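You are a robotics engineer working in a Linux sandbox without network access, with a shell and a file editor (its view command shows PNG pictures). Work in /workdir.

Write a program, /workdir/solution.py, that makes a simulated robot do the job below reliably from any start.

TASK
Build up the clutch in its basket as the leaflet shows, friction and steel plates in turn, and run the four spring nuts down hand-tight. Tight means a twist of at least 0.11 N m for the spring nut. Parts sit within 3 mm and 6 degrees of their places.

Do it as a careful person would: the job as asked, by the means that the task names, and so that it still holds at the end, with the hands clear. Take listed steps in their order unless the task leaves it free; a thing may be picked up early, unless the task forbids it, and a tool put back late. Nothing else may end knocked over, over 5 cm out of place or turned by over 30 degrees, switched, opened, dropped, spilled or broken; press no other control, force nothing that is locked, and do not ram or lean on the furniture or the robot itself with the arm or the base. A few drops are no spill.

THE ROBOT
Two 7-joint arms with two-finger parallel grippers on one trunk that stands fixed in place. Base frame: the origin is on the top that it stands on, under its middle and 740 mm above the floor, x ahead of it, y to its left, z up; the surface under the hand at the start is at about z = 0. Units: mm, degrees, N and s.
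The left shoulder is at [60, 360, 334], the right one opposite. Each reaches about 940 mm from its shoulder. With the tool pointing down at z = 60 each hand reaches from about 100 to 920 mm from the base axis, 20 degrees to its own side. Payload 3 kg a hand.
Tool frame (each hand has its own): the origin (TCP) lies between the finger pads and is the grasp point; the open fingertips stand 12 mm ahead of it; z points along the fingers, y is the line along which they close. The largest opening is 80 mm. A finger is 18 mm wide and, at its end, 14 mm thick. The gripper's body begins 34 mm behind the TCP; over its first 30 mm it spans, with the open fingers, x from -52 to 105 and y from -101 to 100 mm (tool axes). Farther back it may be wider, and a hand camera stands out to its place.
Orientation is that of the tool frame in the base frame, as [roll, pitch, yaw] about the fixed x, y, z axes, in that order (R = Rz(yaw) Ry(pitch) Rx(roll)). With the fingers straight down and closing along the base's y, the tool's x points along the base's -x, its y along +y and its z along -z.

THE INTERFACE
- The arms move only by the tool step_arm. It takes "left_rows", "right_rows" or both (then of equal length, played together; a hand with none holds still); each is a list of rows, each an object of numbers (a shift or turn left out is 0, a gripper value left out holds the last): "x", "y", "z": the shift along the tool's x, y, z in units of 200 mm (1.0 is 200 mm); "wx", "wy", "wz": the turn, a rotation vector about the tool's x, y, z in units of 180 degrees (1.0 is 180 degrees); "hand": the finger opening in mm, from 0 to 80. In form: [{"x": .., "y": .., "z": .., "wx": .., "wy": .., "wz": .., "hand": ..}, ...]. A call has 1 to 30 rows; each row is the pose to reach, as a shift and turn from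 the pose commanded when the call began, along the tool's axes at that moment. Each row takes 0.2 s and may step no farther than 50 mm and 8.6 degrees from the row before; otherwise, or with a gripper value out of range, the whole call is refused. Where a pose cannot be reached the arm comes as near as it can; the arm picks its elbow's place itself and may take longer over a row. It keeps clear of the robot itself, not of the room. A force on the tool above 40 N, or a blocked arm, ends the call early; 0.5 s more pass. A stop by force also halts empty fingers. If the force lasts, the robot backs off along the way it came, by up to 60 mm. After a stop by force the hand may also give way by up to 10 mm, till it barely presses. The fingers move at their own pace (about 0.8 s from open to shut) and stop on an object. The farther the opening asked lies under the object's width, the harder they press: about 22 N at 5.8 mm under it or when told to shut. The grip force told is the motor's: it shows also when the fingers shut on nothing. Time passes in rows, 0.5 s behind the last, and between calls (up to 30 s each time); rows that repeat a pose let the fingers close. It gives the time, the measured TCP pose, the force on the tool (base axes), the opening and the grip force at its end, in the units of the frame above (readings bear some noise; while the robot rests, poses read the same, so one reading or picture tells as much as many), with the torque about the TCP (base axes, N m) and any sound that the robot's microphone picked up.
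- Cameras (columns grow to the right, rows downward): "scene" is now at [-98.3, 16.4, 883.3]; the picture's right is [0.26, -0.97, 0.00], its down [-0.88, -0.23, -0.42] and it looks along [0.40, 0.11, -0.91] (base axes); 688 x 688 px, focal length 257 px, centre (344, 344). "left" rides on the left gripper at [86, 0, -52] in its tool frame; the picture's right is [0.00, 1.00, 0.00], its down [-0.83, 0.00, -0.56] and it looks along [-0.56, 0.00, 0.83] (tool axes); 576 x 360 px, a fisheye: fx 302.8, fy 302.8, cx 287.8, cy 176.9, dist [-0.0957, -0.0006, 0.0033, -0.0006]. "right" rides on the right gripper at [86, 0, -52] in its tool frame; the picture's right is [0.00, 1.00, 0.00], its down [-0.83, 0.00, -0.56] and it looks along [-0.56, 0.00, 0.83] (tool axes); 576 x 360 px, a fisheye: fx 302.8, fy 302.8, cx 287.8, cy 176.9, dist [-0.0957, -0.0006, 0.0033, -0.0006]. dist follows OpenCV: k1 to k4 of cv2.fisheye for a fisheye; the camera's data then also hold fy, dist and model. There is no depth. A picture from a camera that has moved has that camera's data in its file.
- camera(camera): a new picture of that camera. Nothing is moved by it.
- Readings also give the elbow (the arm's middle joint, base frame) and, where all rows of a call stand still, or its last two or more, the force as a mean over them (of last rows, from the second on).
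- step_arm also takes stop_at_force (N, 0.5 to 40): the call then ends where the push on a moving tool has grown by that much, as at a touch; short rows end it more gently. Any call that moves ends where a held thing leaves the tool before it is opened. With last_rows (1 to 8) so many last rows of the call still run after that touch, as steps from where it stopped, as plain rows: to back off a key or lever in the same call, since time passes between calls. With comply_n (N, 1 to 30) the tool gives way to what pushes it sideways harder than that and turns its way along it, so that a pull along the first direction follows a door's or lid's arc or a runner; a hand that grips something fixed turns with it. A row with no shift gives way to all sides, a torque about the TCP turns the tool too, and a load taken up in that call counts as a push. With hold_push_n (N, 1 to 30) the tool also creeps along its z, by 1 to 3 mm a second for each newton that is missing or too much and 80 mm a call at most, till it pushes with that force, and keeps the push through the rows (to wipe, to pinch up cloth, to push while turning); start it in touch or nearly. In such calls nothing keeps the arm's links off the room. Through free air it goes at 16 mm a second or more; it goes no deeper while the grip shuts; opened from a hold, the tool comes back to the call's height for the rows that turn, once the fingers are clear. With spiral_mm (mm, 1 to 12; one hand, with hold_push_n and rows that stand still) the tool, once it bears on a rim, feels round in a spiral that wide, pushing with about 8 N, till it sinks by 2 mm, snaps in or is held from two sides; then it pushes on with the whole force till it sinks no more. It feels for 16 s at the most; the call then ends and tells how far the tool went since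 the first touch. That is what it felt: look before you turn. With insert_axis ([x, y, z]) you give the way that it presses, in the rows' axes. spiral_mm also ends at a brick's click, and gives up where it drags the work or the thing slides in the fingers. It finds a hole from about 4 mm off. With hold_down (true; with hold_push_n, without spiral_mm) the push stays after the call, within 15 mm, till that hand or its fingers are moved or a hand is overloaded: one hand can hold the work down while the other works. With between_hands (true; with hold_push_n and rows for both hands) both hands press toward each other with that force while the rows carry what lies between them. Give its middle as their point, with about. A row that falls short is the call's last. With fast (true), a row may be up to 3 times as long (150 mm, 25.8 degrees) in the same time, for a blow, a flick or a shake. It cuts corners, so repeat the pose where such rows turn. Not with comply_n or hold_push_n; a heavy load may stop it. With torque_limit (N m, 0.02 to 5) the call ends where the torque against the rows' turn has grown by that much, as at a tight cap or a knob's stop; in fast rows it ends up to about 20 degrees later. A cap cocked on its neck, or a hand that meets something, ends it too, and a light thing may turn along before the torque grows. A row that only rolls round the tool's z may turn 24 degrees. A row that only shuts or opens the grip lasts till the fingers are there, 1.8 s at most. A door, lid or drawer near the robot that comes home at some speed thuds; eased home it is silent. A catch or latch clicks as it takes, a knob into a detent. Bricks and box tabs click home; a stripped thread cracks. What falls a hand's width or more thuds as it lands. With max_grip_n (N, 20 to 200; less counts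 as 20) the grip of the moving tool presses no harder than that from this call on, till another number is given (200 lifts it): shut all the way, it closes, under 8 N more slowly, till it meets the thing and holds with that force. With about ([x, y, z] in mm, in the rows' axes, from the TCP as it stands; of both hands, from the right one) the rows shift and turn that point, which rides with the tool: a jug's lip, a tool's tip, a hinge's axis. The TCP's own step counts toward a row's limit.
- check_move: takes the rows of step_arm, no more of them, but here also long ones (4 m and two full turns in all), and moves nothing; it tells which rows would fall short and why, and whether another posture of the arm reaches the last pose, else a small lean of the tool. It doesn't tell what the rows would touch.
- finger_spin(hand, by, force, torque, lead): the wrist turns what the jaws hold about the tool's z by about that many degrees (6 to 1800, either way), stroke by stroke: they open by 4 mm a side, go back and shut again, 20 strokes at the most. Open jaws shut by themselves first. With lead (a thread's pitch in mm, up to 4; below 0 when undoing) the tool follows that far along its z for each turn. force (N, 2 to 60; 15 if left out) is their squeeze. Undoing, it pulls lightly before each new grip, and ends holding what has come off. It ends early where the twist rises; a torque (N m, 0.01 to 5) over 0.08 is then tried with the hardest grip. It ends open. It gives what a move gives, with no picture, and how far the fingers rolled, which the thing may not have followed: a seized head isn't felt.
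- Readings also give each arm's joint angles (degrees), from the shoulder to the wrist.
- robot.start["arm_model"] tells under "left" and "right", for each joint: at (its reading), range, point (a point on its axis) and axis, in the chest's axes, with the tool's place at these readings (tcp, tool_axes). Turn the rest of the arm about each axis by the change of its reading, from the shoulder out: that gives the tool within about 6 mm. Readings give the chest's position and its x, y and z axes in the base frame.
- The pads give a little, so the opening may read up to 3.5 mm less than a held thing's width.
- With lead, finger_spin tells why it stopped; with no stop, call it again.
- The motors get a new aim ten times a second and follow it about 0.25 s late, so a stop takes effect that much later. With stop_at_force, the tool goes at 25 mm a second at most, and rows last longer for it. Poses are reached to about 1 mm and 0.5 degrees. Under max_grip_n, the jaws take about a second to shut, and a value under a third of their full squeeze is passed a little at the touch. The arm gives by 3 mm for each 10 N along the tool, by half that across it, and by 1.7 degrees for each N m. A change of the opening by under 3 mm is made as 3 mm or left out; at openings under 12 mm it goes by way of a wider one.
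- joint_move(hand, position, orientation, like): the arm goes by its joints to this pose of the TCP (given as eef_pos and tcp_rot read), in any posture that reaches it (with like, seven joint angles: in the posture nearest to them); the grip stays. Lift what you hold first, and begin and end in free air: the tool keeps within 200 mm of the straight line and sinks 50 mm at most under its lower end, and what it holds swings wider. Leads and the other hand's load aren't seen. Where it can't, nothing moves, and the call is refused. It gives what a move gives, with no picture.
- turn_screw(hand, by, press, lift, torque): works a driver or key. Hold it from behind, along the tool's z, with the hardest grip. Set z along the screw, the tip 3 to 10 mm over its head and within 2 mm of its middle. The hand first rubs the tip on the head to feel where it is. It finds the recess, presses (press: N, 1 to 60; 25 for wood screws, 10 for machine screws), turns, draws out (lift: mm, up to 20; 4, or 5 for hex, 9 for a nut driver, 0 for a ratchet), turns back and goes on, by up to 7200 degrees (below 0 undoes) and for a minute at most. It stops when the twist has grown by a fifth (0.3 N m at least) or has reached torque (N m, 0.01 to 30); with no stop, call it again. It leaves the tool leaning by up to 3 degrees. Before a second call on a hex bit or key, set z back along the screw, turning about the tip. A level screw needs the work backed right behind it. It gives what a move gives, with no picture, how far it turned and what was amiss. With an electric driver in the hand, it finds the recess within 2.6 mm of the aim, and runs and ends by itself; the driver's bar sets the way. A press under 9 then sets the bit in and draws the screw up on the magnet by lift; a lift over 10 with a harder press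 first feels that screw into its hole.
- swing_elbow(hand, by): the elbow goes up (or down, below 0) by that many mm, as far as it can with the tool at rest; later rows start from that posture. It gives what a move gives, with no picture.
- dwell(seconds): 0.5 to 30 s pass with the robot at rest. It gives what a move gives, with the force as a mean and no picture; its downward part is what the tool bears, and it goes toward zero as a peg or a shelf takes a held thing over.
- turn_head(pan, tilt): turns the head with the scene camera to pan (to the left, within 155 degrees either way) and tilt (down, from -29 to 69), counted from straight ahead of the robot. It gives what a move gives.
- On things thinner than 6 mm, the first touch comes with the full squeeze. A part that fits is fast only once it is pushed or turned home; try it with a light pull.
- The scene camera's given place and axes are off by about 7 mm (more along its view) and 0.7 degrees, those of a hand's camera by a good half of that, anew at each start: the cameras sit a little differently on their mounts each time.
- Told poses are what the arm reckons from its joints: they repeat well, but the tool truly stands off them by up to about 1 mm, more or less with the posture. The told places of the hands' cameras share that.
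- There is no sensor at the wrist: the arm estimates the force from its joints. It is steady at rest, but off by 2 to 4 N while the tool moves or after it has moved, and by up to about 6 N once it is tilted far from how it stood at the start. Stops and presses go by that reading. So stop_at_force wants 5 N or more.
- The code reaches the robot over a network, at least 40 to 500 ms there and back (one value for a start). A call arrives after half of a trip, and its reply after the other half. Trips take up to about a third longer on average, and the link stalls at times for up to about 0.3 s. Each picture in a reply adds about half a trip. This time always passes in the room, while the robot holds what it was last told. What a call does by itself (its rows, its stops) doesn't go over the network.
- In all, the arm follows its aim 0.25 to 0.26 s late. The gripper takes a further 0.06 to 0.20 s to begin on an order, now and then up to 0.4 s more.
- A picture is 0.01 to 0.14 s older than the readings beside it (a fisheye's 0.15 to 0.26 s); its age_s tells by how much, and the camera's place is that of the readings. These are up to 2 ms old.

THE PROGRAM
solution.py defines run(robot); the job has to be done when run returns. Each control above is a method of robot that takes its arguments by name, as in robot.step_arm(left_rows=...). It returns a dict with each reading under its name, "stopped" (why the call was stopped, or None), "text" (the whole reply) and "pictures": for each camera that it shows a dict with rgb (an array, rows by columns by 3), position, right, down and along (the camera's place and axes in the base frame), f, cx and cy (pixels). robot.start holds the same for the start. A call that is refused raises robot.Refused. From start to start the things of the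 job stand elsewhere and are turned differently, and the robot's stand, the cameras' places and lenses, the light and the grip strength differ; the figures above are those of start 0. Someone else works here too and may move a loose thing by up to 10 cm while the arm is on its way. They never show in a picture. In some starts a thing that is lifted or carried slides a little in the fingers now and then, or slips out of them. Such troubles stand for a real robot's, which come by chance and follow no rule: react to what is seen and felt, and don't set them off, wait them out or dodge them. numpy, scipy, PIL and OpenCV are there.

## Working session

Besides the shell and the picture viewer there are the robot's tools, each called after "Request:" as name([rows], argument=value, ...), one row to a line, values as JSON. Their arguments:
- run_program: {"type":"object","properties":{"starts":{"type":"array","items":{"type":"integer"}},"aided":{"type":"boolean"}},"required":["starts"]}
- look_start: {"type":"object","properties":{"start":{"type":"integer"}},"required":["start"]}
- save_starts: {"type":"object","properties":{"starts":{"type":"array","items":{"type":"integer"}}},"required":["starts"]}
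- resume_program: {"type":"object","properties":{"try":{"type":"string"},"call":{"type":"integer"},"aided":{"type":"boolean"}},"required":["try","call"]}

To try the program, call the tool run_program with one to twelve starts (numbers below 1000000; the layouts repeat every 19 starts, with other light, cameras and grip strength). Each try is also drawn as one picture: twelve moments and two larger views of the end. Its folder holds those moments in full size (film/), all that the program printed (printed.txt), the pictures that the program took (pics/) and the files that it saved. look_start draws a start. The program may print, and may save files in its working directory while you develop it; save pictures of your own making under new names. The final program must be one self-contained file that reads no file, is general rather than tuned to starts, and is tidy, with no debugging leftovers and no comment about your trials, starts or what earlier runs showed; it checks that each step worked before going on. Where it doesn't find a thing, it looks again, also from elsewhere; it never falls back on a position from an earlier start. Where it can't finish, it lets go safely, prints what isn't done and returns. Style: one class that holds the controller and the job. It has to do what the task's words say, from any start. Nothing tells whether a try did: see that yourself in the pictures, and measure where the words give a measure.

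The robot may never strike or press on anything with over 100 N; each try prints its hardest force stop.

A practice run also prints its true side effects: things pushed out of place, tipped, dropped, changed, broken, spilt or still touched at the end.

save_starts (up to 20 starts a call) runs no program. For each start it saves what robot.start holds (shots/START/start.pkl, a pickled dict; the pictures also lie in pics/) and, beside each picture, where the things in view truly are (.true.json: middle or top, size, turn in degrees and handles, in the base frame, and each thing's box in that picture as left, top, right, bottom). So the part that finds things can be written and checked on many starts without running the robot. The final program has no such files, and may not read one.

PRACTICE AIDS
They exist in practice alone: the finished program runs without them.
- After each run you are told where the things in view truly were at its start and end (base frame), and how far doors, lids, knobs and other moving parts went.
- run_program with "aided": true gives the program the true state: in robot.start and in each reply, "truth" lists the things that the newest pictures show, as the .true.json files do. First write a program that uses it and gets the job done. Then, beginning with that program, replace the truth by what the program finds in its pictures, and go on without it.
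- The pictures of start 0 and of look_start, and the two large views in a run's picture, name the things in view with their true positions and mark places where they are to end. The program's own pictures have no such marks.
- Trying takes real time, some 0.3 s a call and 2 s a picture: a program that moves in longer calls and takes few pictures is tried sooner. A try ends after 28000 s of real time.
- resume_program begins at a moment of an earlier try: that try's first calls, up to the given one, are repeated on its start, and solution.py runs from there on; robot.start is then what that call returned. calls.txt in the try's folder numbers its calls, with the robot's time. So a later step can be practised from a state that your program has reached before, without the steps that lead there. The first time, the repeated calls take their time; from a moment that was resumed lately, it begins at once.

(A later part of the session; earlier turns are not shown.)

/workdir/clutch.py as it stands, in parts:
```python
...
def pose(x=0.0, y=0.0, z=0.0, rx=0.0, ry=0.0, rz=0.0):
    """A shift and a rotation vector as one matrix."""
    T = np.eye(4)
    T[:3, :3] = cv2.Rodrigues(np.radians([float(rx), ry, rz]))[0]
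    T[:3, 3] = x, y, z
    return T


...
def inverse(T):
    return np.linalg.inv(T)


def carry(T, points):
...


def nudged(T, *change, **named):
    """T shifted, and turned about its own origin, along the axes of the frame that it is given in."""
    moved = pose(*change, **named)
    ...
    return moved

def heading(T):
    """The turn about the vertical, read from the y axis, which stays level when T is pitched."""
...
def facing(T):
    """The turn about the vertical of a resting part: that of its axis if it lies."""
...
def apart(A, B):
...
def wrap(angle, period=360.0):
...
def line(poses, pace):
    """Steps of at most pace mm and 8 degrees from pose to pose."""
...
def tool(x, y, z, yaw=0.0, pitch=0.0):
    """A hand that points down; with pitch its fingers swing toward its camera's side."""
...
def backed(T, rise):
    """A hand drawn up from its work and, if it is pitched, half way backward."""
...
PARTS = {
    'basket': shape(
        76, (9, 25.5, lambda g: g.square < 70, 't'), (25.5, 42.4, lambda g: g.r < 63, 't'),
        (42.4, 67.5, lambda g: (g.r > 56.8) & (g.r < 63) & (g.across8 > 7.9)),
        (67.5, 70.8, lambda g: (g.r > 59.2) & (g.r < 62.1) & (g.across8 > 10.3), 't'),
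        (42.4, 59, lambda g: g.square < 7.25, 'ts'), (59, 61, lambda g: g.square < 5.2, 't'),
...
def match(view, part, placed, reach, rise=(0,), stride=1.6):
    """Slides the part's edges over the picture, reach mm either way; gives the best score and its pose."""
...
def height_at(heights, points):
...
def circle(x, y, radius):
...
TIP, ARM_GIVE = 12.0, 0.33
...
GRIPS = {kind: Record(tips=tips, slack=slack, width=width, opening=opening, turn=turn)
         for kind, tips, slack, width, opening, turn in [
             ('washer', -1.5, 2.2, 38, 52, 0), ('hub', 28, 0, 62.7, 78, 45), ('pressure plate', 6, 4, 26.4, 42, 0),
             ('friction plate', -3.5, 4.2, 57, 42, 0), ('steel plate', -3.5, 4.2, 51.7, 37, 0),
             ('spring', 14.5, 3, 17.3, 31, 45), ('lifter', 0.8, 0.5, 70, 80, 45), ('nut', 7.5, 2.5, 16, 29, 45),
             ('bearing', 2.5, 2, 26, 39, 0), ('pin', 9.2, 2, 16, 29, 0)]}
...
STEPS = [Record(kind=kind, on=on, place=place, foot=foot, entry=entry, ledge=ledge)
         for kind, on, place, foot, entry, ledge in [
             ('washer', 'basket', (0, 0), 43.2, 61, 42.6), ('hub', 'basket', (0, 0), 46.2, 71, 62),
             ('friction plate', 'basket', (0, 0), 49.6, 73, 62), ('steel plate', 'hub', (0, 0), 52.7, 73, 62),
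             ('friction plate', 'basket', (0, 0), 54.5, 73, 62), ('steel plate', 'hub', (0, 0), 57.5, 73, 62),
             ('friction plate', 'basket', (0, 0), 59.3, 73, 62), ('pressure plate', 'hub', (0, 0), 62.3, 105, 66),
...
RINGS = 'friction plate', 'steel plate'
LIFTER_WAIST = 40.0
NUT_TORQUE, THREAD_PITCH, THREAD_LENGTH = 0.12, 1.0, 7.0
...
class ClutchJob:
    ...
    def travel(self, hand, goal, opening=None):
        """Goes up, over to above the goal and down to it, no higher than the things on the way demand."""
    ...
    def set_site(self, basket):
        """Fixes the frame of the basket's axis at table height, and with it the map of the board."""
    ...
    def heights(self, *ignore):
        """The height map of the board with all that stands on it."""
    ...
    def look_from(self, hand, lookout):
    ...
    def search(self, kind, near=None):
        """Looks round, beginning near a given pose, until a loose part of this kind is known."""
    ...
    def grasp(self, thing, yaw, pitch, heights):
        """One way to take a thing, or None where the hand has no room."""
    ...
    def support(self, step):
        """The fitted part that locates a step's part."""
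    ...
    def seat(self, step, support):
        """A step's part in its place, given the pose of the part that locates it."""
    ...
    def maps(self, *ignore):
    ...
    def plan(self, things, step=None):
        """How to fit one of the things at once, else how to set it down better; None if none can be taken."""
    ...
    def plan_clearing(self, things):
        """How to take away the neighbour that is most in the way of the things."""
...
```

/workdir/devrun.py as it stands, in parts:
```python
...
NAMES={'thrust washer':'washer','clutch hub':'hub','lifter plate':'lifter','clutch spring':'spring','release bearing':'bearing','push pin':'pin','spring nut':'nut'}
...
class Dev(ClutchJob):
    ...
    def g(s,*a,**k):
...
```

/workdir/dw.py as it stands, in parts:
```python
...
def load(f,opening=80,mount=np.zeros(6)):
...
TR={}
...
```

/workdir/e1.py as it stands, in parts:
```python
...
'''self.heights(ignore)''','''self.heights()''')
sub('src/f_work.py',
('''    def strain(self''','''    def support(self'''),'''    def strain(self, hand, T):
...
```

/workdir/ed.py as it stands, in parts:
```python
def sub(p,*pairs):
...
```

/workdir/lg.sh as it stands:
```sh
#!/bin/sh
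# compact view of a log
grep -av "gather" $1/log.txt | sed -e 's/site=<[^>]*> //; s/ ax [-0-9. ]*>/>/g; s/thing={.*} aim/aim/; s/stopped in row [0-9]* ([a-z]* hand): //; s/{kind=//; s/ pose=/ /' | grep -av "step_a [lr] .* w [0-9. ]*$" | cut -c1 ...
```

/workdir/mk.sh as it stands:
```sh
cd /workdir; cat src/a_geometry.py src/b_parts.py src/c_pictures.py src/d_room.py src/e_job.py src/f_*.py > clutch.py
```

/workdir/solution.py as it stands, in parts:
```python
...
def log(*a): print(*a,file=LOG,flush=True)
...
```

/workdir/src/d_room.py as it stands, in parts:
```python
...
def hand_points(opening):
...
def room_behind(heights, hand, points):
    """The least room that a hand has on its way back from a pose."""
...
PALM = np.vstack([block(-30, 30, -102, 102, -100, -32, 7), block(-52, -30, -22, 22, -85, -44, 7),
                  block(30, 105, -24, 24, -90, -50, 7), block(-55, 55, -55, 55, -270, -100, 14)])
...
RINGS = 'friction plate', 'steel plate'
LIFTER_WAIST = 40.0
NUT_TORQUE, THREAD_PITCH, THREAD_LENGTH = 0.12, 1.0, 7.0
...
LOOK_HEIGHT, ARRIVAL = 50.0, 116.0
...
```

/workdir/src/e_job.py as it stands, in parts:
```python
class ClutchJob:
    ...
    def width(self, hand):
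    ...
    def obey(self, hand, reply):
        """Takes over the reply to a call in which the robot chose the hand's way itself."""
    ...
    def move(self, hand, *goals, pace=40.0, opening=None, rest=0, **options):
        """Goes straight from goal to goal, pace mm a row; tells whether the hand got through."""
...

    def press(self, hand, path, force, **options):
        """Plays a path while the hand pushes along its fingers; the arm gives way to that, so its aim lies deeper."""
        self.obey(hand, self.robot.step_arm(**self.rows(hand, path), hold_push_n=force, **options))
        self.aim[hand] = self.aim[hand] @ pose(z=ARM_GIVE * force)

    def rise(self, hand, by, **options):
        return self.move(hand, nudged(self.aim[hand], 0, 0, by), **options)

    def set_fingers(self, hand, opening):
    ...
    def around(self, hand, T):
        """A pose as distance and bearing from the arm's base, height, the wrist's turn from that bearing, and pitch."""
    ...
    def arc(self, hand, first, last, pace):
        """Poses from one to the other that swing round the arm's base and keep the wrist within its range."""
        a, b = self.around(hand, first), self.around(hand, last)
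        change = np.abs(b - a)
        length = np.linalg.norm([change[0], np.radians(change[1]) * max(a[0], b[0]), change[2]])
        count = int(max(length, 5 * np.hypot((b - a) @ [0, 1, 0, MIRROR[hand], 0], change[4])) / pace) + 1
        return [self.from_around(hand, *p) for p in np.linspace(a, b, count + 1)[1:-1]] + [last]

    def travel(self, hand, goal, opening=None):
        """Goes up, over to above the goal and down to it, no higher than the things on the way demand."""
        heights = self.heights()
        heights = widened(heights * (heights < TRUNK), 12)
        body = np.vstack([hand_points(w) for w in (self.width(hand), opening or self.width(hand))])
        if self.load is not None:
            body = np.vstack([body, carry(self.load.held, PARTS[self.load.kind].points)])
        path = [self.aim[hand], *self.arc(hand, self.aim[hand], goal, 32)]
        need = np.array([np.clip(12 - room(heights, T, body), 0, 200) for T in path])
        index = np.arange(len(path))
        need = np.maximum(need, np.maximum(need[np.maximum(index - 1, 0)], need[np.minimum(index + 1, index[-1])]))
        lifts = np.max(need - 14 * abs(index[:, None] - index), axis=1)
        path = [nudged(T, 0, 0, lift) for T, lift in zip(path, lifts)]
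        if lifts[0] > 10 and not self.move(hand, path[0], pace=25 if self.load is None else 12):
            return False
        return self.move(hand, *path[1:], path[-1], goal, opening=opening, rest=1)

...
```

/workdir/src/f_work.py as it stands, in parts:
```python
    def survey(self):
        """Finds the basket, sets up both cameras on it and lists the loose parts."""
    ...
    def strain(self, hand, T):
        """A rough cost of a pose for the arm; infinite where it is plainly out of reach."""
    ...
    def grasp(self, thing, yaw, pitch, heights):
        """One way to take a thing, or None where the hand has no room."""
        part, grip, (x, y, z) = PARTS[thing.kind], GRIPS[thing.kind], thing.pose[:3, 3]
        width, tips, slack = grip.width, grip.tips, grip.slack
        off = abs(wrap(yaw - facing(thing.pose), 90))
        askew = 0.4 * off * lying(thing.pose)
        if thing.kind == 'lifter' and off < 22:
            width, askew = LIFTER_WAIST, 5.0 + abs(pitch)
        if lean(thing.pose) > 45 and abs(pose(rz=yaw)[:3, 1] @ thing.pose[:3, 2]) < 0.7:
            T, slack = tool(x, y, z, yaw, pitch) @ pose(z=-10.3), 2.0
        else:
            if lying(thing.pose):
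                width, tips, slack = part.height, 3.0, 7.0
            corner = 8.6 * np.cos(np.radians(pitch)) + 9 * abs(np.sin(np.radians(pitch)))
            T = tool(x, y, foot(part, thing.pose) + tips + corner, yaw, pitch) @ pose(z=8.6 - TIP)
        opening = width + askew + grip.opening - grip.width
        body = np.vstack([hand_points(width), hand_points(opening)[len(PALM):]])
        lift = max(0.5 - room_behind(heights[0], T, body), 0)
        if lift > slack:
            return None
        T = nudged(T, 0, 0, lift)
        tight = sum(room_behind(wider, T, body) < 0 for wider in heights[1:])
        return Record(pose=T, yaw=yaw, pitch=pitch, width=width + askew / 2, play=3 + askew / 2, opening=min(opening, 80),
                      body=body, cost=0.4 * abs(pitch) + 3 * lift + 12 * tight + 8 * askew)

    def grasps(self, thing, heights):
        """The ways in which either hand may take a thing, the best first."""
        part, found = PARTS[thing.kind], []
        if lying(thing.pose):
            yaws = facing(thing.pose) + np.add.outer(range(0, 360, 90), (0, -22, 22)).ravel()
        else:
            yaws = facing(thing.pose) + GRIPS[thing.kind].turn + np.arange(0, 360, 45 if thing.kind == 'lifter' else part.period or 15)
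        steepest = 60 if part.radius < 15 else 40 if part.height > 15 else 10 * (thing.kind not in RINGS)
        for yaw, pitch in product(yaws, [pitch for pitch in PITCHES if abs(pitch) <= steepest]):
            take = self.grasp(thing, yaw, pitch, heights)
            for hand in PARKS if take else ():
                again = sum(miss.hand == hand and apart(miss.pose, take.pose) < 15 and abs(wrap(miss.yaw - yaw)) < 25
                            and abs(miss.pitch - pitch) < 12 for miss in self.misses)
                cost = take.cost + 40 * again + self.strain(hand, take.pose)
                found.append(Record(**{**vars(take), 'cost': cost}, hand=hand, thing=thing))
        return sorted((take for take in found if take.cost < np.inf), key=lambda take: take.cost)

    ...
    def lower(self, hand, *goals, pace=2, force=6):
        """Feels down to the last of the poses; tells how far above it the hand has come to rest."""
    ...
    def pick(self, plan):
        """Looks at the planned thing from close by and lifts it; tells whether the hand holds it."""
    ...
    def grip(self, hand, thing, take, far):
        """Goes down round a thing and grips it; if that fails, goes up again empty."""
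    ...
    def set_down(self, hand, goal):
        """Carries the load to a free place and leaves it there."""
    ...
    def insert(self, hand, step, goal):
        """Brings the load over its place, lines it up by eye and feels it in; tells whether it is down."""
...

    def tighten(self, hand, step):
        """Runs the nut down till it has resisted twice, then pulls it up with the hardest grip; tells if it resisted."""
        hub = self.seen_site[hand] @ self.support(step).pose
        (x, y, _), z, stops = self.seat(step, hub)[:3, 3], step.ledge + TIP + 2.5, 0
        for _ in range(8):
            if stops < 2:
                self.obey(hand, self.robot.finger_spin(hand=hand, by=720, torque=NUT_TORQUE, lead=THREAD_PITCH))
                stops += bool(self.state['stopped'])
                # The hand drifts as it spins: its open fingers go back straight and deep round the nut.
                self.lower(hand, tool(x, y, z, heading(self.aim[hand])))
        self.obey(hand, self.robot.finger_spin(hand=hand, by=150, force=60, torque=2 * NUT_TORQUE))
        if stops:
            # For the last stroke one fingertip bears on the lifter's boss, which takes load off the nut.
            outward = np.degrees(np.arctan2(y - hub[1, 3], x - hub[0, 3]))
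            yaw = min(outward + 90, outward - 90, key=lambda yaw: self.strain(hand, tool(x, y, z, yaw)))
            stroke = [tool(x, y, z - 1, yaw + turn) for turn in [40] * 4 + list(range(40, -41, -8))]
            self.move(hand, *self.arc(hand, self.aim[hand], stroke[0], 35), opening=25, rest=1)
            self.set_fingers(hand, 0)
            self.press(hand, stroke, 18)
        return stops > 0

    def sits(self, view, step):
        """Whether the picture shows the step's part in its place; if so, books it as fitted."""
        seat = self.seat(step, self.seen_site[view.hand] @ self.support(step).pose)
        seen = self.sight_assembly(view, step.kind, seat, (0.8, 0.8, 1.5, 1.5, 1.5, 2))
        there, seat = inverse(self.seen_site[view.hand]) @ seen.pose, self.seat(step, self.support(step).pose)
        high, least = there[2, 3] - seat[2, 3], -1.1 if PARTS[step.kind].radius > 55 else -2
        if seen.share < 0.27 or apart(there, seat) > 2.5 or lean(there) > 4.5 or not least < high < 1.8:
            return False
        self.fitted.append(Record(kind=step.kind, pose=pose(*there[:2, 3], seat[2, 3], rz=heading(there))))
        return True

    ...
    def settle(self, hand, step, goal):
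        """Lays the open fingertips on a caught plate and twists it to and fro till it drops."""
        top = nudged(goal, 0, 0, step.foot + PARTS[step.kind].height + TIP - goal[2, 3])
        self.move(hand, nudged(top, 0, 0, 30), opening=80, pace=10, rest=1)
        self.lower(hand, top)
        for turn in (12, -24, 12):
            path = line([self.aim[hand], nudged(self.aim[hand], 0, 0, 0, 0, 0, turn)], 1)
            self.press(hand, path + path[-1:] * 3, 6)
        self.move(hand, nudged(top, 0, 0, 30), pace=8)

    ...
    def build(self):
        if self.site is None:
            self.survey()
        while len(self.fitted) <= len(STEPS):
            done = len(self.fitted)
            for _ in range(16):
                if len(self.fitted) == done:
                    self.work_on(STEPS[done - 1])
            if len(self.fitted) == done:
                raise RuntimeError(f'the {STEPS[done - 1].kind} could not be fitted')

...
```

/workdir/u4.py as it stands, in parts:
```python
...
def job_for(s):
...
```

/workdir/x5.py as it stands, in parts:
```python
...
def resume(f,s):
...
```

```bash
cd /workdir; cat u4.py | head -30; cat > z3.py <<'E'
from u4 import *
import collections
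rng=np.random.default_rng(1); 
for kind in sys.argv[2].split(','):
  cnt=collections.Counter()
  for n in range(int(sys.argv[1])):
    s=int(rng.integers(19)); j=job_for(s); j.set_site(pose(232 if s in(7,18) else 282,130,35.2)); j.make_way=lambda h:None; j.can_reach=lambda *a:True
    i=[k for k,st in enumerate(STEPS) if st.kind==kind][0]
    for st in STEPS[:i]: j.fitted.append(Record(kind=st.kind,pose=j.seat(st,j.support(st).pose)))
    left={st.kind for st in STEPS[i:]}
    for nm,p,y,t in [a for a in TR[s] if a[0] in left and a[0]!=kind]: j.loose.append(Record(kind=nm,pose=pose(*p,rz=y)))
    own=[a for a in TR[s] if a[0]==kind]
    if not own: continue
    _,p,yaw,_=own[0]; H=j.heights(); part=PARTS[kind]
    for _ in range(500):
        r,a=rng.uniform(25,100),rng.uniform(0,6.3); x,y=p[0]+r*np.cos(a),p[1]+r*np.sin(a)
        h=height_at(H,np.vstack([circle(x,y,q) for q in np.linspace(0,part.radius+4,12)]))
        if h.max()<10 and (h.min()==h.max() or part.radius>30) and np.hypot(x-60,abs(y)-360)>95+part.radius: break
    else: continue
    th=Record(kind=kind,pose=pose(x,y,h.max()+part.height/2,rz=yaw+rng.uniform(-30,30)*(n%2))); j.loose.append(th); out=[]; P0=th.pose
    for k in range(6):
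        p=j.plan([th],STEPS[i]) or j.plan_clearing([th])
        if p is None: out.append('NONE'); break
        out.append('%s%s%s/%d'%('' if p.thing is th else 'clear:',p.hand[0],p.aim[0],p.pitch))
        if p.aim=='fit': break
        P=p.goal@inverse(p.pose)@p.thing.pose
        p.thing.pose=pose(*P[:2,3],height_at(j.floor,circle(*P[:2,3],PARTS[p.thing.kind].radius)).max()+PARTS[p.thing.kind].height/2,rz=heading(P))
    cnt[len(out) if out[-1][1]=='f' else 'fail']+=1
    if out[-1][1]!='f' or len(out)>3: print(s,kind,(P0[:2,3]-j.site[:2,3]).round(),'facing %.0f'%facing(P0),out[:3],flush=True)
  print(kind,cnt,flush=True)
E
(time python3 z3.py 30 washer,lifter > /tmp/a.txt) 2>&1 | grep real & (python3 z3.py 30 "hub,pressure plate,bearing" > /tmp/b.txt); wait; cat /tmp/a.txt /tmp/b.txt
```

```text
from dw import *
def job_for(s):
    st=pickle.load(open(f'shots/{s%19}/start.pkl','rb')); return ClutchJob(Record(start=st))
if __name__=='__main__':
  ims=[]
  for s in map(int,sys.argv[1:]):
    j=job_for(s); R=pics(s,'right',False); L=pics(s,'left',False); t=time.process_time()
    T=j.find_basket(R[2:4]); print(s,'basket',numbers(T),'%.1f'%(time.process_time()-t)); j.set_site(T)
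    for h,V in (('right',R[4:]),('left',L[2:])):
        ok=j.solve_mount(h,V); print(h,ok,'%.2f'%abs(numbers(j.mount[h])-MOUNTS[s,h]).max(),end=' ')
    for v in R[:4]+L[:2]+R[4:]+L[2:]:
        v.eye=inverse(v.told@j.mount[v.hand]); j.notice(v)
    print('%.1f s'%(time.process_time()-t))
    for th in j.loose:
        c=[(np.linalg.norm(p-th.pose[:3,3]),p,y) for n,p,y,_ in TR[s] if n==th.kind]; d,p,y=min(c,key=lambda a:a[0]) if c else (999,0,0)
        per=PARTS[th.kind].period
        if (d>3 and th.kind!='nut') or th.share<0.5 or lean(th.pose)>20: print('   %-15s'%th.kind,th.pose[:3,3],'lean %.0f axis %s share %.2f range %.0f'%(lean(th.pose),th.pose[:2,2],th.share,th.range),'err %.1f'%d,('%.1f'%wrap(heading(th.pose)-y,per)) if per else '')
    print({k:j.missing(k) for k in PARTS if j.missing(k)})
    ims+=[overlay(v,[(PARTS[t.kind],t.pose) for t in j.loose],800,whole=True) for v in R[:2]]
  sheet(ims,2)
real	0m5.681s
washer Counter({1: 29, 2: 1})
lifter Counter({1: 28, 2: 2})
hub Counter({1: 29, 2: 1})
pressure plate Counter({2: 22, 1: 8})
bearing Counter({1: 30})
```

```bash
cd /workdir; sed -e 's/r,a=rng.uniform(25,100),rng.uniform(0,6.3); x,y=p\[0\]+r\*np.cos(a),p\[1\]+r\*np.sin(a)/r,a=70+part.radius*rng.uniform(0.9,1)+rng.uniform(0,30),rng.uniform(0,6.3); r\/=max(abs(np.cos(a)),abs(np.sin(a))); x,y=j.site[0,3]+r*np.cos(a),130+r*np.sin(a)/; s/part.radius+4,12/part.radius+1,12/' z3.py > z4.py; (python3 z4.py 50 washer,lifter,bearing > /tmp/a.txt) & (python3 z4.py 40 "hub,pressure plate,nut" > /tmp/b.txt); wait; cat /tmp/a.txt /tmp/b.txt | cut -c1-100
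```

```text
9 washer [-104.   -8.] facing -75 ['NONE']
1 washer [-104.   32.] facing -63 ['NONE']
5 washer [-102.  -15.] facing -90 ['NONE']
17 washer [-107.    0.] facing -118 ['NONE']
washer Counter({1: 34, 2: 12, 'fail': 4})
14 lifter [ 15. 114.] facing -90 ['NONE']
3 lifter [-48. 108.] facing -90 ['NONE']
18 lifter [-54. 116.] facing -72 ['NONE']
9 lifter [-36. 116.] facing -90 ['NONE']
4 lifter [128.  68.] facing -90 ['NONE']
lifter Counter({1: 41, 'fail': 5, 2: 4})
7 bearing [-108.   70.] facing -57 ['NONE']
18 bearing [-96. -73.] facing 101 ['NONE']
bearing Counter({2: 33, 1: 12, 3: 3, 'fail': 2})
hub Counter({1: 40})
pressure plate Counter({1: 39, 2: 1})
nut Counter({1: 23, 2: 15})
```

```bash
cd /workdir; grep -a -h "step_a r.* w 3[0-9]\.\|step_a r.* w 4[0-9]\." runs/029_start35/log.txt | head -5 | cut -c1-150; for s in 62 71; do echo == $s; sh lg.sh runs/040_start$s 200 | awk '/== step 8/{f=1} /== step 9/{f=0} f' | grep -av "sight\|has_slid\|joint_"; done
```

```text
   #339 t647 step_a r [276.8, 23.5, 23.4] F [0.3, -2.5, 0.9] M [-0.12, -0.06, 0.11] w 41.8 40.7   
   #344 t655 step_a r [433.3, 50.7, 23.2] F [-0.8, 0.2, -1.0] M [-0.13, -0.01, 0.02] w 41.8 41.3   
== 62
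== step 8 pressure plate call 152 t 300 cpu 19
   plan  -> {pose=<249.5 525.5 29.6 yaw 47.2 tilt 30.0> pitch=30 width=26.40 cost=27.41 hand=left aim=stand goal=<319.4 329.8 29.9 yaw -0.0 tilt 30.0>}
   seen view155 pressure plate <248.60 524.44 16.90 yaw 47.3 lean 0.8> share=0.69 range=146.82}
   lower left -> -0.16
   measure_hold  -> <-4.2 -0.4 11.6 yaw 0.1 tilt 30.9>
   pick  -> True
   #162 t319 step_a l [320.3, 329.7, 31.3] F [1.1, 2.3, 1.7] M [-0.12, -0.11, 0.12] w 25.7 34.9  FORCE 
   lower left -> 1.91
   seen view165 pressure plate <318.52 329.48 16.77 yaw -2.2 lean 0.8> share=0.73 range=148.98}
== step 8 pressure plate call 165 t 322 cpu 20
   park left [-19.   4.  23. 158.   1.  48.   4.]
   plan  -> {pose=<318.5 329.5 26.1 yaw 87.8 tilt 0.0> pitch=0 width=26.40 cost=6.78 hand=right aim=fit goal=<282.6 129.8 79.5 yaw 90.1 tilt 0.8>}
   gone view171 pressure plate <318.52 329.48 16.77 yaw -2.2 lean 0.8> share=0.73 range=148.98}
   pick  -> False
== step 8 pressure plate call 171 t 337 cpu 20
   park right [ 52.  55.  25.  76. -26.  54.  -5.]
   new view176 pressure plate <265.78 410.94 16.78 yaw 87.0 lean 0.3> share=0.64 range=307.20}
   plan  -> {pose=<267.5 410.9 29.5 yaw -3.0 tilt 30.0> pitch=30 width=26.40 cost=29.71 hand=left aim=stand goal=<319.4 329.8 29.9 yaw -0.0 tilt 30.0>}
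   seen view179 pressure plate <265.84 410.82 16.74 yaw -3.0 lean 0.7> share=0.70 range=147.13}
   lower left -> -0.21
   measure_hold  -> <-4.5 -0.2 11.3 yaw -0.1 tilt 30.7>
   pick  -> True
   lower left -> -0.39
   seen view189 pressure plate <317.90 329.61 16.60 yaw -0.1 lean 0.8> share=0.72 range=146.86}
== step 8 pressure plate call 189 t 372 cpu 22
   park left [-21.   5.  25. 158.   1.  48.   4.]
   plan  -> {pose=<317.9 329.6 25.9 yaw 179.9 tilt 0.0> pitch=0 width=26.40 cost=11.27 hand=right aim=fit goal=<282.7 129.7 79.5 yaw 90.1 tilt 0.8>}
   seen view195 pressure plate <318.75 329.94 16.69 yaw 90.0 lean 0.1> share=0.63 range=134.88}
   lower right -> 0.14
   measure_hold  -> <-0.4 0.2 9.9 yaw 90.4 tilt 0.4>
   pick  -> True
   lower right -> 2.28
   insert right -> True
   sits  -> True
== 71
== step 8 pressure plate call 154 t 304 cpu 19
   plan  -> {pose=<286.1 523.7 26.5 yaw -34.4 tilt 0.0> pitch=0 width=26.40 cost=56.65 hand=left aim=fit goal=<282.2 129.6 79.7 yaw -90.5 tilt 0.6>}
   seen view157 pressure plate <285.63 524.66 17.04 yaw 55.6 lean 0.3> share=0.55 range=137.00}
   lower left -> -0.18
   measure_hold  -> <-0.0 -0.5 9.8 yaw -90.0 tilt 0.2>
   pick  -> True
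   #163 t318 step_a l [353.4, 279.0, 104.8] F [-0.3, 0.5, -1.3] M [-0.06, 0.02, 0.0] w 0.0 29.4  the held thing left the tool; the commanded pose is now the measured one 
   new view166 pressure plate <358.41 325.07 22.04 yaw 26.7 lean 1.5> share=0.58 range=182.43}
   insert left -> False
   sits  -> False
   perched  -> None
   sits  -> False
   perched  -> None
   sits  -> False
   perched  -> None
== step 8 pressure plate call 172 t 333 cpu 23
   park left [ -13.  -40.   72.  166.   58.   46. -119.]
   plan  -> {pose=<358.4 325.1 30.7 yaw 116.7 tilt 0.0> pitch=0 width=26.40 cost=10.70 hand=right aim=fit goal=<282.6 128.6 78.9 yaw 89.4 tilt 1.5>}
   seen view178 pressure plate <358.75 325.14 18.36 yaw 28.0 lean 1.8> share=0.33 range=144.41}
   lower right -> 3.20
   pick  -> False
== step 8 pressure plate call 182 t 357 cpu 23
   park right [ 49.  58.  26.  72. -26.  56. -40.]
   new view187 pressure plate <358.47 324.62 22.81 yaw 27.3 lean 0.5> share=0.68 range=267.52}
   park left [-11.   4.  29. 138.  -2.  86.   2.]
   plan  -> {pose=<358.5 324.6 32.4 yaw 27.3 tilt 0.0> pitch=0 width=26.40 cost=14.84 hand=right aim=fit goal=<282.5 128.7 79.8 yaw 89.4 tilt 0.5>}
   seen view193 pressure plate <358.67 324.76 21.72 yaw 27.1 lean 2.7> share=0.44 range=143.93}
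   lower right -> 0.52
   measure_hold  -> <1.8 -0.1 9.2 yaw -1.9 tilt 4.1>
   pick  -> True
   lower right -> -0.20
   insert right -> True
   sits  -> True
```

```bash
cd /workdir; sh lg.sh runs/040_start61 170 | awk '/== step 12/{f=1} /== step 13/{f=0} f' | grep -av "sight\|has_slid\|joint_\|park\|check" | head -90
```

```text
== step 12 spring call 220 t 452 cpu 27
   plan  -> {pose=<187.0 -243.0 19.6 yaw -179.6 tilt 28.0> pitch=-28 width=17.30 cost=46.31 hand=left aim=stand goal=<382.5 -39.3 29.0 yaw -60.0 tilt 52.0>}
   seen view226 spring <181.20 -243.53 8.54 yaw 0.2 lean 89.8> share=0.58 range=138.49}
   pick  -> False
== step 12 spring call 226 t 471 cpu 28
   plan  -> {pose=<183.0 -243.5 18.7 yaw -179.8 tilt 10.0> pitch=-10 width=17.30 cost=33.49 hand=left aim=lay goal=<434.3 50.0 28.2 yaw -150.0 tilt 10.0>}
   seen view229 spring <181.79 -243.64 8.59 yaw 0.1 lean 89.7> share=0.53 range=141.68}
   lower left -> 0.57
   measure_hold  -> <0.73 0.19 9.91 yaw -179.8 lean 101.0>
   pick  -> True
   #236 t489 step_a l [434.2, 50.0, 27.7] F [2.5, 1.3, 3.0] M [-0.08, 0.19, -0.04] w 17.0 20.9  FORCE 
   lower left -> 0.01
   seen view239 spring <432.41 48.55 17.38 yaw 29.6 lean 89.8> share=0.60 range=143.44}
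== step 12 spring call 239 t 492 cpu 29
   plan  -> {pose=<436.6 50.9 26.5 yaw -150.4 tilt 28.0> pitch=-28 width=17.30 cost=30.02 hand=left aim=stand goal=<381.6 -37.7 28.7 yaw -60.0 tilt 52.0>}
   seen view245 spring <432.17 48.35 17.41 yaw 29.6 lean 89.9> share=0.73 range=139.72}
   lower left -> 0.69
   measure_hold  -> <0.6 0.2 10.7 yaw 179.4 tilt 61.5>
   pick  -> True
   #252 t519 step_a l [399.8, -26.7, 52.1] F [1.5, 2.1, 2.9] M [-0.34, -0.08, 0.01] w 0.0 16.0  the held thing left the tool; the commanded pose is now the measured one 
   new view255 spring <412.60 -21.07 18.02 yaw 175.9 lean 90.1> share=0.48 range=229.19}
== step 12 spring call 255 t 524 cpu 30
   plan  -> {pose=<412.7 -20.0 26.2 yaw 85.9 tilt 18.0> pitch=18 width=24.00 cost=7.24 hand=right aim=lay goal=<433.5 47.8 26.1 yaw 120.0 tilt 0.0>}
   seen view260 spring <413.56 -17.76 18.12 yaw 1.9 lean 89.9> share=0.30 range=152.05}
   lower right -> 0.20
   new view266 spring <416.92 -13.83 17.90 yaw 4.5 lean 90.1> share=0.36 range=152.34}
   pick  -> False
== step 12 spring call 266 t 548 cpu 31
   plan  -> {pose=<416.9 -13.8 28.5 yaw 4.5 tilt 0.0> pitch=0 width=17.30 cost=6.30 hand=right aim=lay goal=<432.8 49.1 28.6 yaw 30.0 tilt 0.0>}
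   seen view269 spring <416.24 -17.96 17.77 yaw 75.5 lean 90.2> share=0.34 range=145.55}
   pick  -> False
== step 12 spring call 269 t 554 cpu 32
   plan  -> {pose=<414.4 -25.3 24.8 yaw -104.5 tilt 47.0> pitch=47 width=17.30 cost=33.21 hand=left aim=stand goal=<383.4 49.3 31.0 yaw 180.0 tilt 33.0>}
   seen view274 spring <413.63 -17.78 17.63 yaw 92.6 lean 89.9> share=0.39 range=158.89}
   lower left -> 0.14
   measure_hold  -> <-0.96 0.73 11.30 yaw 176.8 lean 43.4>
   pick  -> True
   #281 t583 step_a l [384.6, 49.1, 33.6] F [3.7, -0.2, 2.9] M [0.06, 0.18, -0.25] w 17.3 21.0  FORCE 
   lower left -> 3.11
   seen view284 spring <352.43 46.15 18.13 yaw 85.9 lean 90.0> share=0.32 range=163.93}
== step 12 spring call 284 t 587 cpu 32
   plan  -> {pose=<351.8 38.1 24.5 yaw -94.1 tilt 52.0> pitch=52 width=17.30 cost=46.91 hand=left aim=stand goal=<436.9 51.6 31.5 yaw -150.0 tilt 28.0>}
   seen view290 spring <347.47 49.54 17.99 yaw -0.5 lean 90.0> share=0.17 range=162.31}
   pick  -> False
== step 12 spring call 290 t 606 cpu 33
   plan  -> {pose=<347.4 47.4 32.8 yaw -90.5 tilt 40.0> pitch=40 width=24.00 cost=71.56 hand=left aim=lay goal=<373.6 -23.9 30.8 yaw -60.0 tilt 0.0>}
   seen view293 spring <340.23 47.89 18.00 yaw 90.1 lean 89.9> share=0.50 range=164.54}
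   pick  -> False
== step 12 spring call 293 t 609 cpu 33
   plan  -> {pose=<340.2 40.4 25.0 yaw -89.9 tilt 47.0> pitch=47 width=17.30 cost=44.83 hand=left aim=stand goal=<383.4 49.3 31.0 yaw 180.0 tilt 33.0>}
   new view296 spring <395.08 46.91 20.83 yaw -0.2 lean 0.4> share=0.75 range=165.05}
   gone view296 spring <340.23 47.89 18.00 yaw 90.1 lean 89.9> share=0.50 range=164.54}
   pick  -> False
== step 12 spring call 296 t 611 cpu 34
   plan  -> {pose=<395.1 46.9 35.3 yaw 104.8 tilt 0.0> pitch=0 width=17.30 cost=0.31 hand=right aim=fit goal=<301.7 111.2 92.5 yaw 134.8 tilt 0.4>}
   seen view301 spring <395.30 46.77 20.67 yaw 0.1 lean 0.2> share=0.71 range=150.32}
   lower right -> -0.03
   measure_hold  -> <-1.0 -1.1 15.3 yaw 104.6 tilt 0.3>
   pick  -> True
   lower right -> 1.34
   insert right -> True
   sits  -> True
```

```bash
cd /workdir; for s in 58 73; do sh lg.sh runs/040_start$s 200 | awk '/== step 15/{f=1} /== step 16/{n++} f&&n<2' | grep -av "sight\|has_slid\|lower\|measure" | head -30; done
```

```text
== step 15 nut call 305 t 733 cpu 34
   plan  -> {pose=<275.9 -163.1 27.9 yaw 73.4 tilt 0.0> pitch=0 width=16.00 cost=35.37 hand=right aim=fit goal=<262.8 111.4 114.1 yaw 135.2 tilt 0.3>}
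   seen view308 nut <275.42 -163.45 16.03 yaw -0.3 lean 0.3> share=0.66 range=145.39}
   pick  -> True
   #317 t754 step_a r [263.9, 111.2, 119.5] F [-1.3, -0.5, 0.8] M [0.09, -0.25, 0.13] w 15.0 34.9  FORCE 
   insert right -> True
   #318 t818 spin [263.5, 111.2, 117.4] [180.0, 0.0, -75.6] F [0.0, 0.4, -0.2] M [0.03, -0.29, 0.11] w 25.1 None {'fingers rolled': 690.0, 'strokes': 8}
   #320 t885 spin [263.2, 112.0, 112.3] [179.6, -0.5, -96.4] F [-0.5, 1.0, 0.8] M [-0.08, -0.33, -0.09] w 25.4 None {'fingers rolled': 680.0, 'strokes': 8}
   #322 t952 spin [262.8, 111.7, 111.8] [179.7, 0.3, -107.0] F [-1.4, -0.3, 0.3] M [-0.03, -0.4, 0.14] w 25.0 None {'fingers rolled': 670.0, 'strokes': 8}
   #324 t982 spin [263.0, 111.1, 113.5] [180.0, 0.1, -81.8] F [-0.1, 0.1, -0.5] M [-0.07, -0.18, -0.18] w 25.3 the twist at the wrist rose to the torque asked for {'fingers rolled': 134.0, 'strokes': 
   #326 t1005 spin [263.1, 111.0, 114.1] [-180.0, 0.2, 50.9] F [-0.7, 0.1, 0.2] M [0.04, -0.16, 0.03] w 25.3 the twist at the wrist rose to the torque asked for {'fingers rolled': 34.0, 'strokes': 3}
   #328 t1016 spin [262.7, 111.9, 114.8] [-179.9, -0.1, -98.8] F [-0.9, 0.5, 0.1] M [-0.06, -0.14, 0.0] w 25.0 None {'fingers rolled': 150.0, 'strokes': 2}
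   tighten right -> True
   sits  -> True
== step 16 nut call 335 t 1029 cpu 37
   park right [-47. -29. 115. 132.  41.  43. -97.]
   #337 t1039 joint_ r [449.7, -450.1, 350.1] F [-0.7, 0.2, -0.1] M [-0.01, -0.23, 0.03] w 28.9 0.1   
   plan  -> {pose=<85.3 -166.9 19.3 yaw -120.5 tilt 0.0> pitch=0 width=16.00 cost=14.00 hand=left aim=stand goal=<377.0 -30.1 28.5 yaw -90.0 tilt 0.0>}
   seen view341 nut <84.52 -167.53 7.28 yaw 0.7 lean 0.3> share=0.56 range=130.77}
   pick  -> True
   #348 t1061 step_a l [377.0, -30.1, 27.9] F [2.0, -1.5, 1.5] M [0.12, -0.12, -0.02] w 15.0 34.6  FORCE 
   seen view351 nut <376.41 -30.34 16.05 yaw -0.5 lean 0.2> share=0.62 range=130.63}
== step 15 nut call 346 t 882 cpu 37
   plan  -> {pose=<252.4 -140.5 28.1 yaw 89.8 tilt 0.0> pitch=0 width=16.00 cost=35.53 hand=right aim=fit goal=<264.9 111.9 114.1 yaw 135.3 tilt 0.3>}
   seen view349 nut <253.13 -140.07 16.04 yaw 0.4 lean 0.3> share=0.68 range=146.10}
   pick  -> True
   #358 t906 step_a r [263.1, 112.0, 118.9] F [0.7, -0.5, 1.9] M [0.12, 0.07, -0.01] w 15.4 24.9  FORCE 
   insert right -> True
   #359 t966 spin [263.4, 111.7, 117.2] [179.7, -1.0, -55.4] F [0.0, 0.7, 0.8] M [-0.13, 0.13, -0.01] w 25.3 None {'fingers rolled': 550.0, 'strokes': 7}
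   #361 t1031 spin [263.3, 111.5, 112.2] [-180.0, 0.2, -85.7] F [0.7, 0.0, 0.2] M [0.1, 0.09, 0.09] w 25.3 None {'fingers rolled': 690.0, 'strokes': 8}
   #363 t1096 spin [263.6, 111.3, 112.5] [179.4, 0.4, -96.5] F [-0.6, 0.0, 0.8] M [0.09, -0.08, 0.1] w 25.3 None {'fingers rolled': 670.0, 'strokes': 8}
   #365 t1143 spin [263.6, 112.5, 114.6] [179.9, 0.2, -43.8] F [-0.9, -0.5, 1.2] M [0.02, -0.14, -0.03] w 25.0 the twist at the wrist rose to the torque asked for {'fingers rolled': 265.0, 'strokes': 
   #367 t1155 spin [264.1, 112.3, 114.2] [-180.0, 0.3, -57.0] F [0.1, 0.4, 1.2] M [-0.06, -0.08, -0.05] w 25.3 the twist at the wrist rose to the torque asked for {'fingers rolled': 2.0, 'strokes': 2}
   #369 t1175 spin [263.3, 112.9, 114.6] [-179.9, -0.1, -86.5] F [-0.1, 0.1, 2.1] M [0.03, -0.19, -0.13] w 25.0 None {'fingers rolled': 150.0, 'strokes': 2}
   tighten right -> True
   sits  -> True
== step 16 nut call 376 t 1190 cpu 40
   park right [-48. -29. 116. 132.  40.  43. -96.]
   #378 t1201 joint_ r [449.7, -450.2, 349.7] F [-0.7, 1.0, 0.6] M [0.08, -0.16, 0.03] w 29.1 0.1   
   plan  -> {pose=<108.0 -153.5 19.2 yaw -120.1 tilt 0.0> pitch=0 width=16.00 cost=14.00 hand=left aim=stand goal=<378.9 -68.9 28.5 yaw -120.0 tilt 0.0>}
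   seen view382 nut <107.52 -153.00 7.41 yaw 0.5 lean 0.3> share=0.60 range=136.40}
   pick  -> True
   seen view392 nut <378.94 -69.73 16.10 yaw -0.0 lean 0.2> share=0.64 range=135.91}
```

```bash
cd /workdir; cat > z5.py <<'E'
import glob,re,collections,numpy as np
dur=collections.defaultdict(list); n=0; runs=0; ev=[]
for d in sorted(glob.glob('runs/02[4-7]_*')+glob.glob('runs/040_*')):
    try: L=open(d+'/log.txt',errors='replace').read().split('\n')
    except: continue
    if '026' in d: continue
    runs+=1
    T={int(l.split()[0]):(float(l.split()[1]),l.split()[3]) for l in open(d+'/calls.txt') if l.split() and l.split()[0].isdigit()}
    last=None
    for i,l in enumerate(L):
        if l.startswith('   plan') and 'aim=' in l: kind=re.search(r'kind=([a-z ]*) pose',l)[1]; aim=re.search(r'aim=(\w+)',l)[1]
        m=re.match(r'   #(\d+) ',l)
        if m: last=int(m[1])
        if l.startswith('   measure_hold'):
            cam=last+1; n+=1   # camera call; lift is cam+1
            if aim=='fit' and cam+3 in T:
                k=cam+2 if T[cam+3][1]=='step_arm' and T[cam+4][1]=='camera' else cam+3
                dur[kind].append(T[k][0]-T[cam][0])
        if 'left the tool' in l:
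            ev.append((round(T[last][0]-T[cam][0],1),kind,aim,d[5:],re.search(r'row (\d+)',l)[1],last-cam))
print(runs,n,len(ev)); 
for e in sorted(ev): print(e)
for k,v in dur.items(): print(k,len(v),np.percentile(v,[10,50,90]).round(1))
E
python3 z5.py; grep -ac "has_slid  -> True" runs/040_*/log.txt | tr '\n' ' '
```

```text
40 937 21
(1.3, 'washer', 'fit', '027_start33', '3', 1)
(1.4, 'nut', 'fit', '025_start28', '2', 1)
(1.4, 'spring', 'fit', '027_start33', '3', 1)
(2.2, 'spring', 'stand', '025_start29', '4', 2)
(2.6, 'nut', 'fit', '040_start72', '3', 2)
(2.7, 'hub', 'fit', '025_start25', '4', 2)
(3.0, 'nut', 'stand', '025_start21', '6', 2)
(3.0, 'nut', 'stand', '027_start48', '7', 2)
(3.1, 'spring', 'stand', '025_start28', '7', 2)
(3.2, 'lifter', 'fit', '027_start35', '6', 2)
(3.2, 'nut', 'fit', '040_start72', '7', 2)
(3.5, 'pressure plate', 'stand', '040_start75', '7', 2)
(3.5, 'spring', 'lay', '025_start30', '8', 2)
(3.7, 'nut', 'lay', '025_start26', '10', 2)
(3.7, 'nut', 'stand', '040_start72', '8', 2)
(3.8, 'nut', 'stand', '040_start61', '8', 2)
(3.8, 'pressure plate', 'fit', '040_start71', '10', 2)
(4.6, 'spring', 'stand', '040_start75', '7', 3)
(5.9, 'lifter', 'fit', '024_start3', '3', 3)
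(6.1, 'spring', 'stand', '040_start61', '16', 3)
(6.2, 'pressure plate', 'stand', '024_start3', '20', 2)
washer 41 [3.5 3.8 4.2]
hub 39 [3.9 4.2 5.1]
friction plate 114 [3.9 4.3 5.5]
steel plate 76 [4.1 5.  5.6]
pressure plate 39 [3.8 4.4 5.7]
spring 151 [4.2 5.  5.8]
lifter 34 [5.3 5.6 5.9]
nut 130 [4.3 4.8 5.6]
bearing 27 [4.2 4.5 4.8]
pin 27 [4.  4.9 5.1]
runs/040_start57/log.txt:0 runs/040_start58/log.txt:0 runs/040_start59/log.txt:0 runs/040_start61/log.txt:0 runs/040_start62/log.txt:0 runs/040_start64/log.txt:1 runs/040_start66/log.txt:0 runs/040_start71/log.txt:0 runs/040_start72/log.txt:1 runs/040_start73/log.txt:0 runs/040_start74/log.txt:0 runs/040_start75/log.txt:1 
```

```bash
cd /workdir; python3 - <<'E'
from ed import sub
sub('src/e_job.py',
('    def press(self','    def rise('),
'''    def press(self, hand, goals, force, **options):
        """Goes through the poses while the hand pushes along its fingers; the arm gives, so its aim ends deeper."""
        rows = self.rows(hand, line([self.aim[hand], *goals], 10))
        self.obey(hand, self.robot.step_arm(**rows, hold_push_n=force, **options))
        self.aim[hand] = self.aim[hand] @ pose(z=ARM_GIVE * force)

''',
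'''        a, b = self.around(hand, first), self.around(hand, last)
''','''        a, b = self.around(hand, first), self.around(hand, last)
        if first is self.aim[hand]:
            wound = -self.state[f'{hand}_joint angles'][6]
            a[3] = wound + wrap(a[3] - wound)
''',
"        path = [self.aim[hand], *self.arc(hand, self.aim[hand], goal, 32)]","        path = [self.aim[hand], *self.arc(hand, self.aim[hand], goal, 32)]")
sub('src/f_work.py',
'''            path = line([self.aim[hand], nudged(self.aim[hand], 0, 0, 0, 0, 0, turn)], 1)
            self.press(hand, path + path[-1:] * 3, 6)''','''            self.press(hand, [nudged(self.aim[hand], rz=turn)] * 4, 6)''',
"        steepest = 60 if part.radius < 15 else 40 if part.height > 15 else 10 * (thing.kind not in RINGS)",
"        steepest = 60 if part.radius < 15 else 40 * (thing.kind not in RINGS)",
"            width, askew = LIFTER_WAIST, 5.0 + abs(pitch)","            width, askew = LIFTER_WAIST - 7 * (abs(pitch) > 12), 5.0 + min(abs(pitch), 15)",
('    def tighten(self','    def sits('),
'''    def straddle(self, hand, goal):
        """Sets the open fingers straight round a nut again, from above if they have drifted off it."""
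        if apart(self.aim[hand], goal) > 4 or self.width(hand) < GRIPS['nut'].width:
            self.rise(hand, 20, pace=6)
            self.move(hand, nudged(goal, 0, 0, 20), opening=26, rest=3)
        self.lower(hand, goal)

    def tighten(self, hand, step):
        """Runs the nut down till it has resisted twice and pulls it up with the hardest grip; tells if it resisted."""
        hub = self.seen_site[hand] @ self.support(step).pose
        (x, y, _), z, stops = self.seat(step, hub)[:3, 3], step.ledge + TIP + 3.5, 0
        for _ in range(10):
            if stops < 2:
                self.obey(hand, self.robot.finger_spin(hand=hand, by=720, torque=NUT_TORQUE, lead=THREAD_PITCH))
                stops += 'twist' in (self.state['stopped'] or '')
                self.straddle(hand, tool(x, y, z, heading(self.aim[hand])))
        self.obey(hand, self.robot.finger_spin(hand=hand, by=150, force=60, torque=2 * NUT_TORQUE))
        self.straddle(hand, tool(x, y, z, heading(self.aim[hand])))
        if not stops:
            return False
        # For the last stroke one fingertip bears on the lifter's boss, which takes load off the nut.
        outward = np.degrees(np.arctan2(y - hub[1, 3], x - hub[0, 3]))
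        yaw = min(outward + 90, outward - 90, key=lambda yaw: self.strain(hand, tool(x, y, z, yaw)))
        first, last = tool(x, y, z - 2, yaw + 40), tool(x, y, z - 2, yaw - 40)
        if self.move(hand, *self.arc(hand, self.aim[hand], nudged(first, 0, 0, 2), 35), first, opening=25, rest=1):
            self.set_fingers(hand, 0)
            self.press(hand, [first] * 4 + [last], 18)
        return True

''')
sub('src/f_work.py',"            for _ in range(16):","            for _ in range(24):")
E
sh mk.sh; python3 z1.py 2>&1 | sed -n '2,27p' | grep -v None | cut -c1-330; python3 z4.py 50 washer,lifter | cut -c1-100
```

```text
washer Counter({1: 34, 2: 16})
18 lifter [-54. 116.] facing -72 ['NONE']
lifter Counter({1: 41, 2: 8, 'fail': 1})
```

```bash
cd /workdir; python3 z1.py 2>&1 | cut -c1-330 | tail -34
```

```text
[('nut', array([ 187., -102.])), ('bearing', array([ 292., -122.])), ('pin', array([221., -67.])), ('nut', array([ 129., -240.])), ('nut', array([  99., -172.])), ('nut', array([ 172., -280.])), ('lifter', array([231.,  17.]))]
1 0 None
1 -10 None
1 18 None
46 0 None
46 -10 None
46 18 None
91 0 None
91 -10 None
91 18 None
136 0 None
136 -10 None
136 18 None
181 0 None
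181 -10 None
181 18 None
226 0 None
226 -10 None
226 18 None
271 0 None
271 -10 None
271 18 None
316 0 None
316 -10 None
316 18 None
None
None
[231.1   16.91  13.75] 8.916045635333008
1 -51.3 [ 17. 102. -32.] [213. 119.  54.] 105.0
46 -17.1 [-23.  54. -32.] [208.  71.  54.] 70.8
91 -5.1 [-52. -16. -44.] [246.  69.  66.] 70.8
136 -17.1 [ -30. -102.  -32.] [280. 111.  54.] 70.8
271 -33.3 [ 98. -17. -50.] [212. 115.  72.] 105.0
```

```bash
cd /workdir; cat > z6.py <<'E'
from x5 import *
import clutch
j=resume('040_start64/job_331.pkl',0); st=STEPS[12]; th=[t for t in j.loose if t.kind=='lifter'][0]
H=j.maps(th)
orig=clutch.room_behind
def rb(h,hand,pts):
    if h is H[0]:
        for rise in (0,15):
            P=carry(backed(hand,rise),pts); r=P[:,2]-height_at(h,P); i=r.argmin(); print('   ',r[i].round(1),pts[i].round(),P[i].round(),height_at(h,P[i]))
    return orig(h,hand,pts)
clutch.room_behind=rb
for yaw,p in ((91,-10),(91,-20),(91,-28),(271,18),(271,30),(271,40)): print(yaw,p); g=j.grasp(th,yaw,p,H); print(g and g.cost)
E
python3 z6.py
```

```text
91 -10
    -5.1 [  2. -42.  12.] [273.  17.  11.] 16.0
    9.9 [  2. -44.  12.] [275.  16.  26.] 16.0
None
91 -20
    -4.7 [  4. -43.  12.] [274.  16.  11.] 16.0
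    11.0 [  2. -43.  12.] [274.  16.  27.] 16.0
None
91 -28
    -5.2 [  7. -43.  12.] [274.  16.  11.] 16.0
    11.9 [  2. -43.  12.] [274.  16.  28.] 16.0
None
271 18
    -4.9 [-4. 43. 12.] [274.  16.  11.] 16.0
    10.8 [-2. 43. 12.] [274.  16.  27.] 16.0
None
271 30
    -5.2 [-7. 43. 12.] [274.  16.  11.] 16.0
    12.1 [-2. 43. 12.] [274.  16.  28.] 16.0
None
271 40
    -6.3 [-9. 43. 12.] [274.  16.  10.] 16.0
    13.1 [-2. 43. 12.] [274.  16.  29.] 16.0
None
```

```bash
cd /workdir; python3 - <<'E'
from ed import sub
sub('src/d_room.py','LIFTER_WAIST = 40.0','LIFTER_WAIST = 33.0')
sub('src/f_work.py',
"            width, askew = LIFTER_WAIST - 7 * (abs(pitch) > 12), 5.0 + min(abs(pitch), 15)","            width, askew = LIFTER_WAIST, 9.0",
('        opening = width + askew + grip.opening','    def grasps('),
'''        for margin in (1, 0.5):
            opening = width + askew + margin * (grip.opening - grip.width)
            body = np.vstack([hand_points(width), hand_points(opening)[len(PALM):]])
            lift = max(0.5 - room_behind(heights[0], T, body), 0)
            if lift <= slack:
                T = nudged(T, 0, 0, lift)
                tight = sum(room_behind(wider, T, body) < 0 for wider in heights[1:]) + 4 * (1 - margin)
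                return Record(pose=T, yaw=yaw, pitch=pitch, width=width + askew / 2, play=3 + askew / 2, body=body,
                              opening=min(opening, 80), cost=0.4 * abs(pitch) + 3 * lift + 12 * tight + 8 * askew)
        return None

''')
E
sh mk.sh; python3 z1.py 2>&1 | grep -v None | cut -c1-330 | head -8
cat > probe7.py <<'E'
from devrun import *
S=int(os.getcwd().split('start')[-1]); rng=np.random.default_rng(S)
def drop(j,step,d):
    for _ in range(8):
        things=j.search(step.kind); plan=j.plan(things,step) or j.plan_clearing(things)
        if not j.pick(plan): continue
        if plan.aim=='fit': break
        j.set_down(plan.hand,plan.goal)
    h=plan.hand; goal=nudged(plan.goal,0,0,ARRIVAL-step.foot); orig=j.rows; op=j.load.opening
    def rows(hand,path,opening=None):
        r=orig(hand,path,opening)
        for row,T in zip(r[hand+'_rows'],path):
            if apart(T,goal)<d: row['hand']=float(op)
        return r
    j.rows=rows; j.travel(h,goal); del j.rows
    j.load=None; j.move(h,nudged(j.aim[h],0,0,max(190-j.aim[h][2,3],10)),opening=80,pace=12,rest=1)
    return h
def pictures(j,tag,kind):
    d,b=j.around('right',j.site)[:2]; ns=[]
    for at in ((d,b,190,0,20),(d,b,180,-80,0),(d,b,180,70,0),(d,b,180,160,0)):
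        v=j.look_from('right',at); ns.append(v.n)
        log('DROP',tag,v.n,[(t['centre'],t['yaw'],t['tilt']) for t in j.robot.truth if NAMES.get(t['name'],t['name'])==kind and np.hypot(*(np.array(t['centre'][:2])-j.site[:2,3]))<230])
def hook(j):
    j.survey()
    for i,k in ((0,S%12),(1,(S+5)%12)):
        d=15+9*k; drop(j,STEPS[i],d); pictures(j,'%s d=%d'%(STEPS[i].kind,d),STEPS[i].kind)
        if i==0: j.fitted.append(Record(kind='washer',pose=j.seat(STEPS[0],j.fitted[0].pose)))
E
cat > solution.py <<'E'
import sys
sys.path.insert(0,'/workdir')
import devrun,probe7
def run(robot): devrun.run(robot,hook=probe7.hook)
E
```

```text
[('nut', array([ 187., -102.])), ('bearing', array([ 292., -122.])), ('pin', array([221., -67.])), ('nut', array([ 129., -240.])), ('nut', array([  99., -172.])), ('nut', array([ 172., -280.])), ('lifter', array([231.,  17.]))]
91 -10 (100, [25, 'inf'])
271 18 (103, ['inf', 14])
{pose=<231.1 15.9 23.9 yaw -88.8 tilt 18.0> pitch=18 width=37.50 cost=117.28 hand=left thing={kind=lifter pose=<231.10 16.91 13.75 yaw 1.2 lean 0.4 ax -0.00 -0.01> share=0.58 range=153.00} aim=stand goal=<381.3 49.2 24.2 yaw -90.0 tilt 18.0>}
{pose=<231.1 15.9 23.9 yaw -88.8 tilt 18.0> pitch=18 width=37.50 cost=117.28 hand=left thing={kind=lifter pose=<231.10 16.91 13.75 yaw 1.2 lean 0.4 ax -0.00 -0.01> share=0.58 range=153.00} aim=stand goal=<381.3 49.2 24.2 yaw -90.0 tilt 18.0>}
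[231.1   16.91  13.75] 8.916045635333008
1 -51.3 [ 17. 102. -32.] [213. 119.  54.] 105.0
46 -17.1 [-23.  54. -32.] [208.  71.  54.] 70.8
```

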